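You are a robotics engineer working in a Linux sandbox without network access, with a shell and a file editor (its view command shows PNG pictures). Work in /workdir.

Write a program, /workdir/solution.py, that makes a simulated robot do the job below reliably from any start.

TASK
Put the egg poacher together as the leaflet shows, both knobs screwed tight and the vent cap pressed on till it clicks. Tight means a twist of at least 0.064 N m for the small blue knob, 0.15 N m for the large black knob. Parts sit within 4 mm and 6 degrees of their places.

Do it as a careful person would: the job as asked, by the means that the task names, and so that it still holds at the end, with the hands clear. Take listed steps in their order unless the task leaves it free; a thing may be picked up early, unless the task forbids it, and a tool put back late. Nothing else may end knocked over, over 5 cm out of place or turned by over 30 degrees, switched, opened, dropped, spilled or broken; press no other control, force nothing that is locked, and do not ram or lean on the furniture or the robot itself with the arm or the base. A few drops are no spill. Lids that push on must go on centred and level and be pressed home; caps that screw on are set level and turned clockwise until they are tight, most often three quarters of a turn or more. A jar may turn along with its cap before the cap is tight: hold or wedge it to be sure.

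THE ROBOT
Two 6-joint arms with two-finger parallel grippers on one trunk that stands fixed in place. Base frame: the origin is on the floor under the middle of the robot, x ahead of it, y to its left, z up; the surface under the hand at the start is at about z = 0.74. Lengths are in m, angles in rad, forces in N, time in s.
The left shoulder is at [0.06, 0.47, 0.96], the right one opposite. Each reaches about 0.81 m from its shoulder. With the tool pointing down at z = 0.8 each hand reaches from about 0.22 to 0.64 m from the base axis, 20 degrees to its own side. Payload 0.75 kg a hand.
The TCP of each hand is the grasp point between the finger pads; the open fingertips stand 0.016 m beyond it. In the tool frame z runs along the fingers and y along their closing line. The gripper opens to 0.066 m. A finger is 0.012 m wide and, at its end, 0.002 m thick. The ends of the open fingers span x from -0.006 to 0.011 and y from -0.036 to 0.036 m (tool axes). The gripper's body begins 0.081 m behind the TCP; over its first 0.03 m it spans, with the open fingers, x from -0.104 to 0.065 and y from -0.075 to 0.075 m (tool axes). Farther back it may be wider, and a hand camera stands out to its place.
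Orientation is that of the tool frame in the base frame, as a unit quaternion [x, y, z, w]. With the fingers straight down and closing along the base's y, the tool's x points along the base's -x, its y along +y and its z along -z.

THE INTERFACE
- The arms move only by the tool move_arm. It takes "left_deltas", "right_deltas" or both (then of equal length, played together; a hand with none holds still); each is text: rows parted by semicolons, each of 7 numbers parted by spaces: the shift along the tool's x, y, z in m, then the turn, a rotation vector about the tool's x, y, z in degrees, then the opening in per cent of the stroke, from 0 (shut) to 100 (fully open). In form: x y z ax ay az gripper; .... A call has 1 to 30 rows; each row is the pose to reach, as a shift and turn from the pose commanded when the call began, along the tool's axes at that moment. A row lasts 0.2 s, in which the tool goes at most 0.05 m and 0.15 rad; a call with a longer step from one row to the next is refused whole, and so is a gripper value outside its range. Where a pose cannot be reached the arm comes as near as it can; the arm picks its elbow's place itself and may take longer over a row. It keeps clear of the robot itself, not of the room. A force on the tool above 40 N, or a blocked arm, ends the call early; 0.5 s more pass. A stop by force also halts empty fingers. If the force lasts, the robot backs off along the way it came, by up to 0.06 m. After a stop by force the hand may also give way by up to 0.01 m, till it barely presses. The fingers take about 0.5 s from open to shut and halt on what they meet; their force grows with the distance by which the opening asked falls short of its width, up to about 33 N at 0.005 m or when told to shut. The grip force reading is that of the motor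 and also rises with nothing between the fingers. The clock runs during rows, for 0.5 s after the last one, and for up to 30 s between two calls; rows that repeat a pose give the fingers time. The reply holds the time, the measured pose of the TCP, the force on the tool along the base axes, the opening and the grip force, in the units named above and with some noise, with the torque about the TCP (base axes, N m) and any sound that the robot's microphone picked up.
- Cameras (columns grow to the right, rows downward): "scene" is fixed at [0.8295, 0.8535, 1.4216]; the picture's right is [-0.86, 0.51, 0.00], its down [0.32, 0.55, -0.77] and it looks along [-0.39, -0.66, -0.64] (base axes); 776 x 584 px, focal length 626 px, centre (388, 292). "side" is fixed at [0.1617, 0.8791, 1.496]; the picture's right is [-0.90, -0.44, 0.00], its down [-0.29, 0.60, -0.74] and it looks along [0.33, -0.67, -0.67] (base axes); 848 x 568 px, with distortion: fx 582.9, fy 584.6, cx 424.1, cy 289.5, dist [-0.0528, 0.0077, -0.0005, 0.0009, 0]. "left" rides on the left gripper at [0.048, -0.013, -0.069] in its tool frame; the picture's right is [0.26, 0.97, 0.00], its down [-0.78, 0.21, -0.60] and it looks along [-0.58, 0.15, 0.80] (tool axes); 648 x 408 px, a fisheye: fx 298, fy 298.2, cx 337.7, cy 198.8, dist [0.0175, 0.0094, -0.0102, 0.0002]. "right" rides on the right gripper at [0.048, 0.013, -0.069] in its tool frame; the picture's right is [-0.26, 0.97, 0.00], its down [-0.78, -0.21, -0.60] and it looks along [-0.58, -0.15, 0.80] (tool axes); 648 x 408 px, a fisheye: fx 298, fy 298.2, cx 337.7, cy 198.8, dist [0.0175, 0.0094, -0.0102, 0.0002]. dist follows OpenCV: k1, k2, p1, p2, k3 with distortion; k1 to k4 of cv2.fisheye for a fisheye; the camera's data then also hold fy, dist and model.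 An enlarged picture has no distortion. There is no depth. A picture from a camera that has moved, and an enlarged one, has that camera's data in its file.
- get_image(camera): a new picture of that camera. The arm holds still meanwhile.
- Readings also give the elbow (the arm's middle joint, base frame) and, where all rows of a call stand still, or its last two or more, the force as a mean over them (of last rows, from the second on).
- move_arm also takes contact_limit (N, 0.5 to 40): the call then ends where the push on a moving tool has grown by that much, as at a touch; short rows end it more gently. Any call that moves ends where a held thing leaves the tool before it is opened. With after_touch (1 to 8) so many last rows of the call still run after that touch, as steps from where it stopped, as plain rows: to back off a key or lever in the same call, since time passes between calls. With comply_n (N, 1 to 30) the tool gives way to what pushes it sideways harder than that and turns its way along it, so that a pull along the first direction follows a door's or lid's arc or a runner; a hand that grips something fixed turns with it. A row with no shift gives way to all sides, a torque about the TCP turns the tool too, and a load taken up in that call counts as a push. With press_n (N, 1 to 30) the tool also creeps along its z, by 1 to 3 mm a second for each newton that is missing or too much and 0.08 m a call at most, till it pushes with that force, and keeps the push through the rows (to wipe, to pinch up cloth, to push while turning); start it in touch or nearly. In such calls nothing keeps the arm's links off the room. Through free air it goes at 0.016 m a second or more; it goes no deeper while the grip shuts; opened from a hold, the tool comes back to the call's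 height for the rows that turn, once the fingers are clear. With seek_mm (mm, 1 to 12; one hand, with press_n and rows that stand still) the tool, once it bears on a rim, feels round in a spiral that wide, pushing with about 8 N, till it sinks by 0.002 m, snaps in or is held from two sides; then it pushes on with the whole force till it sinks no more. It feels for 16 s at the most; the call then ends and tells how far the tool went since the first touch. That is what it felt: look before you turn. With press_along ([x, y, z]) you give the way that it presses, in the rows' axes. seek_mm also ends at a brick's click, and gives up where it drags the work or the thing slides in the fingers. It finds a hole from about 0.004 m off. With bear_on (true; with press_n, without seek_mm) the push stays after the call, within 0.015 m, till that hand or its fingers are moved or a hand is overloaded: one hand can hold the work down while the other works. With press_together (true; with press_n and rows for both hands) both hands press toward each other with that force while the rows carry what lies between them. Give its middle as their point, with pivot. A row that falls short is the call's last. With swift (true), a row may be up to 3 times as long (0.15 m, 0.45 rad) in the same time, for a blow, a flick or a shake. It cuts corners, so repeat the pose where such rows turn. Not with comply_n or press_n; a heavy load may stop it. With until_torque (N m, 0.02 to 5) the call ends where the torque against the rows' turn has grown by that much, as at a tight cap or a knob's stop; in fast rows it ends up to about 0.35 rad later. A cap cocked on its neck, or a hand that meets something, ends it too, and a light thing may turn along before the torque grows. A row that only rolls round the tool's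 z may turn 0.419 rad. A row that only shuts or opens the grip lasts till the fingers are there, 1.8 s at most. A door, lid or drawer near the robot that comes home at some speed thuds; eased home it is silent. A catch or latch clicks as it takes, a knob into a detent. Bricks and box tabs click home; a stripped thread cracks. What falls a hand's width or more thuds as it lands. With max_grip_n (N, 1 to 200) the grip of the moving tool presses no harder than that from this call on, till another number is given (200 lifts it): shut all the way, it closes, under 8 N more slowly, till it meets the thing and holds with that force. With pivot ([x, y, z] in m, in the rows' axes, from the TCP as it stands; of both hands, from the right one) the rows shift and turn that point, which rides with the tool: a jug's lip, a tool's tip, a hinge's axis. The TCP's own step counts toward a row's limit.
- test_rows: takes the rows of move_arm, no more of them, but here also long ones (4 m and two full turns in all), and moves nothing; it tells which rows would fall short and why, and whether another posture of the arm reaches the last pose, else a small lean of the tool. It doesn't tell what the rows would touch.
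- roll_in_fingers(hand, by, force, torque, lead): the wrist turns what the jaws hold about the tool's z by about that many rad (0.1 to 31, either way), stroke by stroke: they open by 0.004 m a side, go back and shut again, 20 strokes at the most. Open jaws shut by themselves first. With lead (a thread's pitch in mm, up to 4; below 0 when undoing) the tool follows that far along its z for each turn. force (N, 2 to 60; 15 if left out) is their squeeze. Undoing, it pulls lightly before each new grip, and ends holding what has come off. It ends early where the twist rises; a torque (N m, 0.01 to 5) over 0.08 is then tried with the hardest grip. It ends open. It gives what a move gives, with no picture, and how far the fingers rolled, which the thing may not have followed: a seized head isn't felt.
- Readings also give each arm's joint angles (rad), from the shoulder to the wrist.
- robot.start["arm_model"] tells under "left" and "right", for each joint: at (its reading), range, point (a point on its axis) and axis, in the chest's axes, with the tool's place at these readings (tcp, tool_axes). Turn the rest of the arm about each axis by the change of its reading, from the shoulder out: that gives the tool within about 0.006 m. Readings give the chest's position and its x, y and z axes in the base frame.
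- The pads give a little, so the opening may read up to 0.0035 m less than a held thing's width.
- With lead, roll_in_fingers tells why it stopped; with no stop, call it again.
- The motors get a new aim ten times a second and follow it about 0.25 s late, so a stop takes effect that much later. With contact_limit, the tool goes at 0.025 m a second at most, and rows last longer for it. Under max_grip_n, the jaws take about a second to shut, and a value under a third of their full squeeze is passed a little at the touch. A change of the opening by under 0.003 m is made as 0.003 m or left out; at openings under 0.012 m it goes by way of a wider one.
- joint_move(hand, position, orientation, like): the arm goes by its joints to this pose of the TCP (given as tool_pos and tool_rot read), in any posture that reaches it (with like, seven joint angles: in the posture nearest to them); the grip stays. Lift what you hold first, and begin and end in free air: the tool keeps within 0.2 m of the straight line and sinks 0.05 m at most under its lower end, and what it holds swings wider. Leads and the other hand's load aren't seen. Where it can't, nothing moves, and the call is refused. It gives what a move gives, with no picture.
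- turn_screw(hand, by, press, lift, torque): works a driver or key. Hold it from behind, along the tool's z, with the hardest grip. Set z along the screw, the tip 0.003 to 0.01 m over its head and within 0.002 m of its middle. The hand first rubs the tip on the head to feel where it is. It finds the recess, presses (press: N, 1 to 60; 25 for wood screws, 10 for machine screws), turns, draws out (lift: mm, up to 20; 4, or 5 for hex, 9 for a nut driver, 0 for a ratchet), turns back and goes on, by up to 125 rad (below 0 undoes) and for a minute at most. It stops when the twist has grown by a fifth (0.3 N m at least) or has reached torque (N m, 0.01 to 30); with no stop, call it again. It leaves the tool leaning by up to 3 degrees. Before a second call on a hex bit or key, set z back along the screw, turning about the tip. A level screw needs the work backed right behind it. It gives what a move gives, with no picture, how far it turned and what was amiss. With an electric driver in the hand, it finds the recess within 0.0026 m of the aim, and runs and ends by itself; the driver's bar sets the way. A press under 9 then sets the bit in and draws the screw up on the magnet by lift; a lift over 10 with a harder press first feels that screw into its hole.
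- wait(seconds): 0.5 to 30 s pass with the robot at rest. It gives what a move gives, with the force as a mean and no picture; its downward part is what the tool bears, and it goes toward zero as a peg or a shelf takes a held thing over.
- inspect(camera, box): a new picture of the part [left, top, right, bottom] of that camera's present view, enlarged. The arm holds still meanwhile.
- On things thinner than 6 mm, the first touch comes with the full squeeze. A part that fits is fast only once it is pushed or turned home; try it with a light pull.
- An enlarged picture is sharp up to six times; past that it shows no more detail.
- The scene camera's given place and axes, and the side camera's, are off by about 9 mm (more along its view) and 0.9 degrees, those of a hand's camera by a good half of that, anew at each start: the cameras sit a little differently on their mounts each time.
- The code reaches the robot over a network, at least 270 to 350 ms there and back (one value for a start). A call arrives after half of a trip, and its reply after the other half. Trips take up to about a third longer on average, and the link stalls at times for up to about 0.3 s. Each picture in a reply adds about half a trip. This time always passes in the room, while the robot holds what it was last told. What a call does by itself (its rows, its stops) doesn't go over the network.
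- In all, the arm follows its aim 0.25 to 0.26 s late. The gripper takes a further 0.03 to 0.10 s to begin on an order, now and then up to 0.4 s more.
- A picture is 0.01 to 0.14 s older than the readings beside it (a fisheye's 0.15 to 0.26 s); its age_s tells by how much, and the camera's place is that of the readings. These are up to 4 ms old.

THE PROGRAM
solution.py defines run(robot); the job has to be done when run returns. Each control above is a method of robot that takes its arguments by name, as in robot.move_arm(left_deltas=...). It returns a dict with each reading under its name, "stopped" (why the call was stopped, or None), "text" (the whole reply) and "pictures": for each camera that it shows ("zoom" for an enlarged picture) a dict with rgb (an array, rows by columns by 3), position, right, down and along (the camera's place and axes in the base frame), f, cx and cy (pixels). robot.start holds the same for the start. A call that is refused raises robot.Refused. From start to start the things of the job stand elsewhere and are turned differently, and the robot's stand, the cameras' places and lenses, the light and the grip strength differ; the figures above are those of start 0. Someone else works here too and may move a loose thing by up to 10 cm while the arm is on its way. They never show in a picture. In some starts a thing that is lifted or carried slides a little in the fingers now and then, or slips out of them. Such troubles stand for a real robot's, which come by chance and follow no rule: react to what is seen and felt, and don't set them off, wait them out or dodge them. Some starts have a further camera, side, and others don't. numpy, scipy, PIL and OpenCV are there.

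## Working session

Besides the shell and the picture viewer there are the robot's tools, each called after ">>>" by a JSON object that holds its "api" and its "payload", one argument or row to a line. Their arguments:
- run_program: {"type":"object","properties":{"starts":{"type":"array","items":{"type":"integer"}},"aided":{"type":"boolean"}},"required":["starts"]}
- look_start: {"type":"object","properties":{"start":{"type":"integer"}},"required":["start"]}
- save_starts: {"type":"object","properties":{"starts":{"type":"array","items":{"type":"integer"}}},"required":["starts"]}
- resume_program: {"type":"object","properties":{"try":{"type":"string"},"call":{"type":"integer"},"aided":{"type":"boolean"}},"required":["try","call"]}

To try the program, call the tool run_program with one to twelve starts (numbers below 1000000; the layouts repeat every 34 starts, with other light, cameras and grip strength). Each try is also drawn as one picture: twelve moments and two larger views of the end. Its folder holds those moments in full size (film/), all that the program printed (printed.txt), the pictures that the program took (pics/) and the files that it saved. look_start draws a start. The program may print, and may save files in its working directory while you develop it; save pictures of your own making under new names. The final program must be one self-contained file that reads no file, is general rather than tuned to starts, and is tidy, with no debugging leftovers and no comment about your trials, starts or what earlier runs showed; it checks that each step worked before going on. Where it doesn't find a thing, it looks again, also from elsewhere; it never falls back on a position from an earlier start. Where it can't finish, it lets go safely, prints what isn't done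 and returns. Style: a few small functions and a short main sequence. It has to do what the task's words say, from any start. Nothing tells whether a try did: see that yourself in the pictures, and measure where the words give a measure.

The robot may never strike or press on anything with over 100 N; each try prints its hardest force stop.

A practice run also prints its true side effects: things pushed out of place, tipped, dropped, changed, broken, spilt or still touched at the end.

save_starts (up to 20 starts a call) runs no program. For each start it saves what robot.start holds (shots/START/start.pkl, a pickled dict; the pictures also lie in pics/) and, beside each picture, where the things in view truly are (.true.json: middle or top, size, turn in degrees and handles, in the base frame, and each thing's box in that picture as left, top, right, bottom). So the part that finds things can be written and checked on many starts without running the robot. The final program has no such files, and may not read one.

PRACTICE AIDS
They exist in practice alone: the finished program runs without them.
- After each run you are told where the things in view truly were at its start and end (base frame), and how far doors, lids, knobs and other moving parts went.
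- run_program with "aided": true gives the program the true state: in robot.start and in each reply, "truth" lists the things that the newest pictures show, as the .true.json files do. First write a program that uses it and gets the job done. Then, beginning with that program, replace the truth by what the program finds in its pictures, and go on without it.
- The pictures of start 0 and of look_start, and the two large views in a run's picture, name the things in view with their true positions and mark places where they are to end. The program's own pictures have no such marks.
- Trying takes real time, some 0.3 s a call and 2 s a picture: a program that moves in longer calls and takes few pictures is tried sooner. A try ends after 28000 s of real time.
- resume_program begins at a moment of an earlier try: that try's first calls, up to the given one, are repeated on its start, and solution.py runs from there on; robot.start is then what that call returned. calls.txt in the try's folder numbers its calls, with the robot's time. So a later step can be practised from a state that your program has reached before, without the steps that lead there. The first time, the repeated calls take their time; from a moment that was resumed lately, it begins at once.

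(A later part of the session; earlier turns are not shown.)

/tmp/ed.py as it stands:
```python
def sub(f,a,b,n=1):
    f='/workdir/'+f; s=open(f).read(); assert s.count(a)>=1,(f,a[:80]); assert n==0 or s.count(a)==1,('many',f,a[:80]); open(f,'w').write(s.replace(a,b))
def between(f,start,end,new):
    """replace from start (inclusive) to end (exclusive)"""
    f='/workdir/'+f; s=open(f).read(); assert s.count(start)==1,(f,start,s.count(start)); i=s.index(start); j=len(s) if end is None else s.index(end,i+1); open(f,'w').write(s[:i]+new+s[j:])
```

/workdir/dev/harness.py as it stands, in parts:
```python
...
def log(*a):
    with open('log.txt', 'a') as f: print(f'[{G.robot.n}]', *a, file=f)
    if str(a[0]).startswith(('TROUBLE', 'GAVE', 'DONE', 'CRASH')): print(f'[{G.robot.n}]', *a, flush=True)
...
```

>>> {"api": "run_program", "payload": {
  "starts": [105,109,111,114,117,119,122,124,128,129,132,133],
  "aided": true
}}

```text
start 105: the program ran to its end; ended at 1373 s after 674 calls; force stops 0; side effects: none; picture: runs/020_start105/film.png
truly, at the start (base frame, m): poacher pan middle [0.578, -0.059, 0.771], turned -34.0 degrees; cup carrier middle [0.546, 0.246, 0.751], turned -83.0 degrees; yellow poaching cup middle [0.309, 0.193, 0.764], turned 80.0 degrees; yellow poaching cup middle [0.442, 0.453, 0.764], turned 82.0 degrees; yellow poaching cup middle [0.575, 0.445, 0.764], turned 29.0 degrees; yellow poaching cup middle [0.645, 0.115, 0.764], turned 180.0 degrees; glass poacher lid middle [0.52, -0.27, 0.771], turned -130.0 degrees; black heat collar middle [0.312, -0.454, 0.744], turned 41.0 degrees; small blue knob middle [0.322, 0.087, 0.75], turned 133.0 degrees; large black knob middle [0.533, -0.479, 0.754], turned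 -85.0 degrees; red vent cap middle [0.694, -0.465, 0.748], turned -124.0 degrees
truly, at the end (base frame, m): poacher pan middle [0.373, -0.006, 0.771], turned -29.0 degrees; cup carrier middle [0.312, 0.029, 0.797], turned -122.0 degrees; yellow poaching cup middle [0.298, 0.082, 0.787], turned 103.0 degrees; yellow poaching cup middle [0.365, 0.041, 0.787], turned 13.0 degrees; yellow poaching cup middle [0.325, -0.025, 0.787], turned -77.0 degrees; yellow poaching cup middle [0.258, 0.016, 0.787], turned -168.0 degrees; glass poacher lid middle [0.313, 0.029, 0.827], turned -26.0 degrees; black heat collar middle [0.313, 0.029, 0.846], turned 111.0 degrees; small blue knob middle [0.312, 0.029, 0.812], turned -90.0 degrees; large black knob middle [0.313, 0.029, 0.865], turned 134.0 degrees; red vent cap middle [0.364, 0.004, 0.852], turned 28.0 degrees
Trying again, as the right arm was stopped: stopped in row 7 (right hand): the held thing left the tool; the commanded pose is now the measured one.
The egg poacher is put together.

start 109: the program ran to its end; ended at 1232 s after 629 calls; force stops 0; side effects: none; picture: runs/020_start109/film.png
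truly, at the start (base frame, m): poacher pan middle [0.578, -0.176, 0.771], turned -37.0 degrees; cup carrier middle [0.515, 0.125, 0.751], turned -70.0 degrees; yellow poaching cup middle [0.352, 0.317, 0.764], turned 21.0 degrees; yellow poaching cup middle [0.461, 0.326, 0.764], turned 67.0 degrees; yellow poaching cup middle [0.654, 0.285, 0.764], turned -177.0 degrees; yellow poaching cup middle [0.657, 0.037, 0.764], turned 163.0 degrees; glass poacher lid middle [0.583, -0.37, 0.771], turned -125.0 degrees; black heat collar middle [0.48, -0.656, 0.744], turned -133.0 degrees; small blue knob middle [0.545, 0.288, 0.75], turned -1.0 degrees; large black knob middle [0.38, -0.436, 0.754], turned -23.0 degrees; red vent cap middle [0.367, -0.512, 0.748], turned 152.0 degrees
truly, at the end (base frame, m): poacher pan middle [0.372, -0.006, 0.771], turned -35.0 degrees; cup carrier middle [0.314, 0.035, 0.797], turned -125.0 degrees; yellow poaching cup middle [0.304, 0.089, 0.787], turned 100.0 degrees; yellow poaching cup middle [0.368, 0.044, 0.787], turned 9.0 degrees; yellow poaching cup middle [0.259, 0.026, 0.787], turned -171.0 degrees; yellow poaching cup middle [0.323, -0.019, 0.787], turned -80.0 degrees; glass poacher lid middle [0.315, 0.035, 0.827], turned -34.0 degrees; black heat collar middle [0.315, 0.036, 0.846], turned -44.0 degrees; small blue knob middle [0.314, 0.035, 0.812], turned 119.0 degrees; large black knob middle [0.315, 0.035, 0.865], turned 180.0 degrees; red vent cap middle [0.362, 0.004, 0.852], turned -49.0 degrees
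The egg poacher is put together.

start 111: the program ran to its end; ended at 1156 s after 598 calls; force stops 0; side effects: none; picture: runs/020_start111/film.png
truly, at the start (base frame, m): poacher pan middle [0.556, -0.086, 0.771], turned -24.0 degrees; cup carrier middle [0.565, 0.225, 0.751], turned -70.0 degrees; yellow poaching cup middle [0.417, 0.452, 0.764], turned -9.0 degrees; yellow poaching cup middle [0.612, 0.43, 0.764], turned -178.0 degrees; yellow poaching cup middle [0.702, 0.325, 0.764], turned 173.0 degrees; yellow poaching cup middle [0.704, 0.13, 0.764], turned 175.0 degrees; glass poacher lid middle [0.557, -0.263, 0.771], turned -127.0 degrees; black heat collar middle [0.269, -0.362, 0.744], turned -27.0 degrees; small blue knob middle [0.39, 0.21, 0.75], turned -93.0 degrees; large black knob middle [0.664, -0.502, 0.754], turned -36.0 degrees; red vent cap middle [0.59, -0.516, 0.748], turned 59.0 degrees
truly, at the end (base frame, m): poacher pan middle [0.379, 0.015, 0.771], turned -27.0 degrees; cup carrier middle [0.317, 0.047, 0.797], turned -120.0 degrees; yellow poaching cup middle [0.303, 0.1, 0.787], turned 105.0 degrees; yellow poaching cup middle [0.372, 0.061, 0.787], turned 14.0 degrees; yellow poaching cup middle [0.264, 0.034, 0.787], turned -175.0 degrees; yellow poaching cup middle [0.331, -0.006, 0.787], turned -75.0 degrees; glass poacher lid middle [0.318, 0.048, 0.827], turned -27.0 degrees; black heat collar middle [0.318, 0.049, 0.846], turned 6.0 degrees; small blue knob middle [0.317, 0.047, 0.812], turned 35.0 degrees; large black knob middle [0.382, -0.395, 0.754], turned -144.0 degrees; red vent cap middle [0.59, -0.516, 0.748], turned 59.0 degrees
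Trying again, as a pose is out of the right arm's reach.
Trying again, as the right arm was stopped: stopped in row 30 (right hand): the held thing left the tool; the commanded pose is now the measured one.
Trying again, as the black knob is not as it was.
Trying again, as the black knob is not as it was.
Trying again, as the black knob is not as it was.
Not done, as the black knob could not be handled. Not fitted: black knob, vent cap.

start 114: the program ran to its end; ended at 2061 s after 1056 calls; force stops 3, the hardest at 40 N; side effects: none; picture: runs/020_start114/film.png
truly, at the start (base frame, m): poacher pan middle [0.566, -0.084, 0.771], turned -38.0 degrees; cup carrier middle [0.515, 0.225, 0.751], turned -70.0 degrees; yellow poaching cup middle [0.394, 0.449, 0.764], turned 6.0 degrees; yellow poaching cup middle [0.561, 0.478, 0.764], turned -68.0 degrees; yellow poaching cup middle [0.627, 0.369, 0.764], turned -175.0 degrees; yellow poaching cup middle [0.657, 0.116, 0.764], turned 179.0 degrees; glass poacher lid middle [0.574, -0.256, 0.771], turned -148.0 degrees; black heat collar middle [0.337, -0.484, 0.744], turned 39.0 degrees; small blue knob middle [0.33, -0.151, 0.75], turned 112.0 degrees; large black knob middle [0.361, -0.406, 0.754], turned 104.0 degrees; red vent cap middle [0.676, -0.501, 0.748], turned 90.0 degrees
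truly, at the end (base frame, m): poacher pan middle [0.372, -0.03, 0.771], turned -34.0 degrees; cup carrier middle [0.314, 0.01, 0.797], turned -125.0 degrees; yellow poaching cup middle [0.305, 0.064, 0.787], turned 100.0 degrees; yellow poaching cup middle [0.368, 0.019, 0.787], turned 10.0 degrees; yellow poaching cup middle [0.26, 0.0, 0.787], turned -169.0 degrees; yellow poaching cup middle [0.324, -0.045, 0.787], turned -83.0 degrees; glass poacher lid middle [0.312, 0.008, 0.827], turned 21.0 degrees; black heat collar middle [0.313, 0.008, 0.846], turned 144.0 degrees; small blue knob middle [0.314, 0.01, 0.812], turned -76.0 degrees; large black knob middle [0.312, 0.008, 0.865], turned -4.0 degrees; red vent cap middle [0.676, -0.501, 0.748], turned 90.0 degrees
Trying again, as the left arm was stopped: stopped in row 7 (left hand): the held thing left the tool; the commanded pose is now the measured one.
Trying again, as the lid is not as it was.
Trying again, as the right arm was stopped: stopped in row 4 (right hand): the force on the tool passed its limit at 40 N (the readings are from after the stop); the commanded pose is now the measured one.
Trying again, as the right arm was stopped: stopped in row 8 (right hand): the force on the tool passed its limit at 40 N (the readings are from after the stop); the commanded pose is now the measured one.
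Trying again, as the right arm was stopped: stopped in row 8 (right hand): the force on the tool passed its limit at 40 N (the readings are from after the stop); the commanded pose is now the measured one.
Trying again, as the lid doesn't line up with the handle.
Trying again, as the lid doesn't line up with the handle.
Trying again, as the lid doesn't line up with the handle.
Trying again, as the lid doesn't line up with the handle.
Trying again, as the lid doesn't line up with the handle.
Not done, as the black knob could not be handled. Not fitted: vent cap.

start 117: the program ran to its end; ended at 269 s after 152 calls; force stops 0; side effects: none; picture: runs/020_start117/film.png
truly, at the start (base frame, m): poacher pan middle [0.578, -0.059, 0.771], turned -34.0 degrees; cup carrier middle [0.435, 0.184, 0.751], turned -48.0 degrees; yellow poaching cup middle [0.479, 0.456, 0.764], turned -105.0 degrees; yellow poaching cup middle [0.696, 0.459, 0.764], turned -167.0 degrees; yellow poaching cup middle [0.591, 0.389, 0.764], turned 161.0 degrees; yellow poaching cup middle [0.659, 0.142, 0.764], turned 171.0 degrees; glass poacher lid middle [0.506, -0.316, 0.771], turned -133.0 degrees; black heat collar middle [0.308, -0.09, 0.744], turned -123.0 degrees; small blue knob middle [0.681, 0.248, 0.75], turned 98.0 degrees; large black knob middle [0.613, -0.509, 0.754], turned 106.0 degrees; red vent cap middle [0.528, -0.503, 0.748], turned -120.0 degrees
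truly, at the end (base frame, m): poacher pan middle [0.383, -0.007, 0.771], turned -30.0 degrees; cup carrier middle [0.322, 0.028, 0.797], turned -32.0 degrees; yellow poaching cup middle [0.479, 0.456, 0.764], turned -105.0 degrees; yellow poaching cup middle [0.696, 0.459, 0.764], turned -167.0 degrees; yellow poaching cup middle [0.591, 0.389, 0.764], turned 161.0 degrees; yellow poaching cup middle [0.659, 0.142, 0.764], turned 171.0 degrees; glass poacher lid middle [0.506, -0.316, 0.771], turned -133.0 degrees; black heat collar middle [0.303, -0.139, 0.744], turned -126.0 degrees; small blue knob middle [0.681, 0.248, 0.75], turned 98.0 degrees; large black knob middle [0.613, -0.509, 0.754], turned 106.0 degrees; red vent cap middle [0.528, -0.503, 0.748], turned -120.0 degrees
Trying again, as the blue knob is not as it was.
Trying again, as the blue knob is not as it was.
Trying again, as the blue knob is not as it was.
Trying again, as the blue knob is not as it was.
Trying again, as the blue knob is not as it was.
Not done, as the blue knob could not be handled. Not fitted: cup, collar, cup, lid, cup, cup, black knob, blue knob, vent cap.

start 119: the program ran to its end; ended at 1678 s after 814 calls; force stops 0; side effects: none; picture: runs/020_start119/film.png
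truly, at the start (base frame, m): poacher pan middle [0.59, -0.032, 0.771], turned -39.0 degrees; cup carrier middle [0.565, 0.275, 0.751], turned -70.0 degrees; yellow poaching cup middle [0.295, 0.451, 0.764], turned -160.0 degrees; yellow poaching cup middle [0.628, 0.544, 0.764], turned -34.0 degrees; yellow poaching cup middle [0.749, 0.464, 0.764], turned 171.0 degrees; yellow poaching cup middle [0.72, 0.179, 0.764], turned -177.0 degrees; glass poacher lid middle [0.483, -0.224, 0.771], turned -121.0 degrees; black heat collar middle [0.442, -0.446, 0.744], turned -101.0 degrees; small blue knob middle [0.284, 0.153, 0.75], turned -108.0 degrees; large black knob middle [0.702, -0.327, 0.754], turned 118.0 degrees; red vent cap middle [0.602, -0.447, 0.748], turned 61.0 degrees
truly, at the end (base frame, m): poacher pan middle [0.389, -0.005, 0.771], turned -25.0 degrees; cup carrier middle [0.325, 0.025, 0.797], turned -115.0 degrees; yellow poaching cup middle [0.376, 0.044, 0.787], turned 19.0 degrees; yellow poaching cup middle [0.305, 0.076, 0.787], turned 115.0 degrees; yellow poaching cup middle [0.344, -0.027, 0.787], turned -68.0 degrees; yellow poaching cup middle [0.273, 0.005, 0.787], turned -158.0 degrees; glass poacher lid middle [0.327, 0.024, 0.827], turned -25.0 degrees; black heat collar middle [0.327, 0.023, 0.846], turned -45.0 degrees; small blue knob middle [0.325, 0.025, 0.812], turned 54.0 degrees; large black knob middle [0.327, 0.024, 0.865], turned -48.0 degrees; red vent cap middle [0.378, 0.0, 0.852], turned 67.0 degrees
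Trying again, as the blue knob is not as it was.
Trying again, as a pose is out of the left arm's reach.
Trying again, as the vent doesn't show.
Trying again, as the vent cap doesn't sit in its place.
Trying again, as the vent cap is not as it was.
The egg poacher is put together.

start 122: the program ran to its end; ended at 361 s after 226 calls; force stops 0; side effects: none; picture: runs/020_start122/film.png
truly, at the start (base frame, m): poacher pan middle [0.532, -0.017, 0.771], turned -43.0 degrees; cup carrier middle [0.479, 0.315, 0.751], turned -82.0 degrees; yellow poaching cup middle [0.315, 0.509, 0.764], turned -35.0 degrees; yellow poaching cup middle [0.57, 0.542, 0.764], turned -19.0 degrees; yellow poaching cup middle [0.768, 0.503, 0.764], turned -124.0 degrees; yellow poaching cup middle [0.649, 0.232, 0.764], turned -178.0 degrees; glass poacher lid middle [0.525, -0.173, 0.771], turned -132.0 degrees; black heat collar middle [0.34, -0.369, 0.744], turned 33.0 degrees; small blue knob middle [0.273, 0.251, 0.75], turned -50.0 degrees; large black knob middle [0.522, -0.372, 0.754], turned -176.0 degrees; red vent cap middle [0.517, -0.448, 0.748], turned 65.0 degrees; egg poacher leaflet middle [0.822, 0.22, 0.873], turned -90.0 degrees
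truly, at the end (base frame, m): poacher pan middle [0.379, 0.001, 0.771], turned -25.0 degrees; cup carrier middle [0.315, 0.032, 0.797], turned -115.0 degrees; yellow poaching cup middle [0.315, 0.509, 0.764], turned -35.0 degrees; yellow poaching cup middle [0.57, 0.542, 0.764], turned -19.0 degrees; yellow poaching cup middle [0.768, 0.503, 0.764], turned -124.0 degrees; yellow poaching cup middle [0.649, 0.232, 0.764], turned -178.0 degrees; glass poacher lid middle [0.524, -0.173, 0.771], turned -132.0 degrees; black heat collar middle [0.34, -0.369, 0.744], turned 33.0 degrees; small blue knob middle [0.273, 0.251, 0.75], turned -50.0 degrees; large black knob middle [0.522, -0.372, 0.754], turned -176.0 degrees; red vent cap middle [0.517, -0.448, 0.748], turned 65.0 degrees
Trying again, as the left arm was stopped: stopped in row 4 (left hand): the held thing left the tool; the commanded pose is now the measured one.
Trying again, as the carrier is nowhere in sight.
Trying again, as the carrier is nowhere in sight.
Trying again, as the carrier is nowhere in sight.
Trying again, as the carrier is nowhere in sight.
Not done, as the carrier could not be handled. Not fitted: black knob, collar, carrier, cup, blue knob, cup, lid, cup, cup, vent cap.

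start 124: the program ran to its end; ended at 1125 s after 599 calls; force stops 0; side effects: none; picture: runs/020_start124/film.png
truly, at the start (base frame, m): poacher pan middle [0.496, 0.023, 0.771], turned -41.0 degrees; cup carrier middle [0.515, 0.325, 0.751], turned -70.0 degrees; yellow poaching cup middle [0.305, 0.513, 0.764], turned 136.0 degrees; yellow poaching cup middle [0.494, 0.565, 0.764], turned -112.0 degrees; yellow poaching cup middle [0.777, 0.525, 0.764], turned -125.0 degrees; yellow poaching cup middle [0.656, 0.246, 0.764], turned 166.0 degrees; glass poacher lid middle [0.53, -0.153, 0.771], turned -138.0 degrees; black heat collar middle [0.237, -0.156, 0.744], turned -80.0 degrees; small blue knob middle [0.347, 0.318, 0.75], turned -30.0 degrees; large black knob middle [0.476, -0.335, 0.754], turned -89.0 degrees; red vent cap middle [0.575, -0.342, 0.748], turned 57.0 degrees
truly, at the end (base frame, m): poacher pan middle [0.384, 0.008, 0.771], turned -20.0 degrees; cup carrier middle [0.318, 0.032, 0.797], turned -111.0 degrees; yellow poaching cup middle [0.369, 0.053, 0.787], turned 24.0 degrees; yellow poaching cup middle [0.295, 0.082, 0.787], turned 114.0 degrees; yellow poaching cup middle [0.267, 0.009, 0.787], turned -156.0 degrees; yellow poaching cup middle [0.342, -0.021, 0.787], turned -67.0 degrees; glass poacher lid middle [0.529, -0.153, 0.771], turned -138.0 degrees; black heat collar middle [0.237, -0.156, 0.744], turned -80.0 degrees; small blue knob middle [0.318, 0.032, 0.812], turned 89.0 degrees; large black knob middle [0.476, -0.335, 0.754], turned -89.0 degrees; red vent cap middle [0.575, -0.342, 0.748], turned 57.0 degrees
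Trying again, as the left arm was stopped: stopped in row 8 (left hand): the held thing left the tool; the commanded pose is now the measured one.
Trying again, as the cup is not as it was.
Trying again, as the lid is not as it was.
Trying again, as the lid is not as it was.
Trying again, as the lid is not as it was.
Trying again, as the lid is not as it was.
Trying again, as the lid is not as it was.
Not done, as the lid could not be handled. Not fitted: black knob, collar, vent cap, lid.

start 128: the program ran to its end; ended at 1418 s after 744 calls; force stops 0; side effects: none; picture: runs/020_start128/film.png
truly, at the start (base frame, m): poacher pan middle [0.578, -0.16, 0.771], turned -34.0 degrees; cup carrier middle [0.526, 0.12, 0.751], turned -71.0 degrees; yellow poaching cup middle [0.328, 0.101, 0.764], turned -113.0 degrees; yellow poaching cup middle [0.49, 0.304, 0.764], turned -176.0 degrees; yellow poaching cup middle [0.694, 0.344, 0.764], turned -68.0 degrees; yellow poaching cup middle [0.645, 0.015, 0.764], turned 180.0 degrees; glass poacher lid middle [0.415, -0.292, 0.771], turned -130.0 degrees; black heat collar middle [0.421, -0.614, 0.744], turned 154.0 degrees; small blue knob middle [0.273, -0.088, 0.75], turned 139.0 degrees; large black knob middle [0.439, -0.509, 0.754], turned 89.0 degrees; red vent cap middle [0.694, -0.412, 0.748], turned -146.0 degrees
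truly, at the end (base frame, m): poacher pan middle [0.371, -0.017, 0.771], turned -28.0 degrees; cup carrier middle [0.31, 0.016, 0.797], turned -119.0 degrees; yellow poaching cup middle [0.294, 0.068, 0.787], turned 107.0 degrees; yellow poaching cup middle [0.362, 0.031, 0.787], turned 9.0 degrees; yellow poaching cup middle [0.256, 0.0, 0.787], turned -162.0 degrees; yellow poaching cup middle [0.325, -0.037, 0.787], turned -73.0 degrees; glass poacher lid middle [0.31, 0.017, 0.827], turned -26.0 degrees; black heat collar middle [0.31, 0.016, 0.846], turned -122.0 degrees; small blue knob middle [0.31, 0.016, 0.812], turned -49.0 degrees; large black knob middle [0.31, 0.017, 0.865], turned -50.0 degrees; red vent cap middle [0.36, -0.008, 0.852], turned 3.0 degrees
Trying again, as the pan is not where it was.
Trying again, as the cup is not as it was.
Trying again, as the cup is not in the hand.
Trying again, as the lid doesn't sit in its place.
The egg poacher is put together.

start 129: the program ran to its end; ended at 1655 s after 873 calls; force stops 2, the hardest at 40 N; side effects: none; picture: runs/020_start129/film.png
truly, at the start (base frame, m): poacher pan middle [0.578, -0.19, 0.771], turned -27.0 degrees; cup carrier middle [0.509, 0.127, 0.751], turned -70.0 degrees; yellow poaching cup middle [0.303, 0.022, 0.764], turned -76.0 degrees; yellow poaching cup middle [0.441, 0.37, 0.764], turned -40.0 degrees; yellow poaching cup middle [0.619, 0.358, 0.764], turned 45.0 degrees; yellow poaching cup middle [0.652, 0.037, 0.764], turned 176.0 degrees; glass poacher lid middle [0.483, -0.364, 0.771], turned -122.0 degrees; black heat collar middle [0.426, -0.562, 0.744], turned 139.0 degrees; small blue knob middle [0.307, -0.164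, 0.75], turned -26.0 degrees; large black knob middle [0.762, -0.51, 0.754], turned -164.0 degrees; red vent cap middle [0.684, -0.405, 0.748], turned -75.0 degrees
truly, at the end (base frame, m): poacher pan middle [0.381, -0.031, 0.771], turned -24.0 degrees; cup carrier middle [0.317, -0.002, 0.797], turned -113.0 degrees; yellow poaching cup middle [0.367, 0.019, 0.787], turned 24.0 degrees; yellow poaching cup middle [0.296, 0.049, 0.787], turned 114.0 degrees; yellow poaching cup middle [0.338, -0.053, 0.787], turned -68.0 degrees; yellow poaching cup middle [0.265, -0.022, 0.787], turned -156.0 degrees; glass poacher lid middle [0.317, -0.004, 0.827], turned -21.0 degrees; black heat collar middle [0.318, -0.004, 0.846], turned -113.0 degrees; small blue knob middle [0.317, -0.002, 0.812], turned 150.0 degrees; large black knob middle [0.317, -0.004, 0.865], turned 72.0 degrees; red vent cap middle [0.513, 0.167, 0.749], turned -125.0 degrees
Trying again, as a pose is out of the left arm's reach.
Trying again, as the cup is out of reach now.
Trying again, as the cup is out of reach now.
Trying again, as the cup is out of reach now.
Trying again, as the vent cap is not as it was.
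Trying again, as the left arm was stopped: stopped in row 3 (left hand): the force on the tool passed its limit at 40 N (the readings are from after the stop); the commanded pose is now the measured one.
Trying again, as the vent cap is not as it was.
Trying again, as the vent cap is not as it was.
Trying again, as the vent doesn't show.
Not done, as the vent cap could not be handled. Not fitted: vent cap.

start 132: the program ran to its end; ended at 1246 s after 668 calls; force stops 0; side effects: none; picture: runs/020_start132/film.png
truly, at the start (base frame, m): poacher pan middle [0.578, -0.16, 0.771], turned -34.0 degrees; cup carrier middle [0.444, 0.15, 0.751], turned -60.0 degrees; yellow poaching cup middle [0.417, 0.424, 0.764], turned -120.0 degrees; yellow poaching cup middle [0.592, 0.393, 0.764], turned 94.0 degrees; yellow poaching cup middle [0.694, 0.337, 0.764], turned -176.0 degrees; yellow poaching cup middle [0.652, 0.032, 0.764], turned 174.0 degrees; glass poacher lid middle [0.543, -0.382, 0.771], turned -120.0 degrees; black heat collar middle [0.32, -0.196, 0.744], turned 57.0 degrees; small blue knob middle [0.315, -0.075, 0.75], turned -172.0 degrees; large black knob middle [0.65, -0.6, 0.754], turned 128.0 degrees; red vent cap middle [0.721, -0.419, 0.748], turned 45.0 degrees
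truly, at the end (base frame, m): poacher pan middle [0.361, -0.011, 0.771], turned -33.0 degrees; cup carrier middle [0.302, 0.027, 0.797], turned -37.0 degrees; yellow poaching cup middle [0.292, 0.082, 0.787], turned 95.0 degrees; yellow poaching cup middle [0.356, 0.035, 0.787], turned 5.0 degrees; yellow poaching cup middle [0.247, 0.019, 0.787], turned -176.0 degrees; yellow poaching cup middle [0.309, -0.027, 0.787], turned -85.0 degrees; glass poacher lid middle [0.3, 0.027, 0.827], turned -31.0 degrees; black heat collar middle [0.3, 0.028, 0.846], turned 77.0 degrees; small blue knob middle [0.302, 0.027, 0.812], turned 3.0 degrees; large black knob middle [0.3, 0.027, 0.865], turned -5.0 degrees; red vent cap middle [0.348, -0.002, 0.852], turned -163.0 degrees
Trying again, as the blue knob is not as it was.
Trying again, as a pose is out of the left arm's reach.
The egg poacher is put together.

start 133: the program ran to its end; ended at 1674 s after 868 calls; force stops 0; side effects: none; picture: runs/020_start133/film.png
truly, at the start (base frame, m): poacher pan middle [0.628, -0.11, 0.771], turned -34.0 degrees; cup carrier middle [0.554, 0.198, 0.751], turned -78.0 degrees; yellow poaching cup middle [0.747, 0.396, 0.764], turned 164.0 degrees; yellow poaching cup middle [0.414, 0.406, 0.764], turned 59.0 degrees; yellow poaching cup middle [0.542, 0.412, 0.764], turned 79.0 degrees; yellow poaching cup middle [0.703, 0.111, 0.764], turned -179.0 degrees; glass poacher lid middle [0.611, -0.272, 0.771], turned -145.0 degrees; black heat collar middle [0.366, -0.171, 0.744], turned -58.0 degrees; small blue knob middle [0.291, 0.086, 0.75], turned 37.0 degrees; large black knob middle [0.666, -0.486, 0.754], turned -143.0 degrees; red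 vent cap middle [0.323, -0.33, 0.748], turned 177.0 degrees
truly, at the end (base frame, m): poacher pan middle [0.385, 0.0, 0.771], turned -29.0 degrees; cup carrier middle [0.323, 0.035, 0.797], turned -122.0 degrees; yellow poaching cup middle [0.27, 0.022, 0.787], turned -165.0 degrees; yellow poaching cup middle [0.311, 0.088, 0.787], turned 101.0 degrees; yellow poaching cup middle [0.377, 0.048, 0.787], turned 13.0 degrees; yellow poaching cup middle [0.336, -0.019, 0.787], turned -75.0 degrees; glass poacher lid middle [0.325, 0.034, 0.827], turned -28.0 degrees; black heat collar middle [0.325, 0.034, 0.846], turned -38.0 degrees; small blue knob middle [0.323, 0.035, 0.812], turned -164.0 degrees; large black knob middle [0.325, 0.034, 0.865], turned 74.0 degrees; red vent cap middle [0.453, -0.19, 0.748], turned 135.0 degrees
Trying again, as the cup is out of reach now.
Trying again, as the vent cap is not as it was.
Trying again, as the vent doesn't show.
Trying again, as the vent doesn't show.
Trying again, as the vent doesn't show.
Trying again, as the vent doesn't show.
Not done, as the vent cap could not be handled. Not fitted: vent cap.
```

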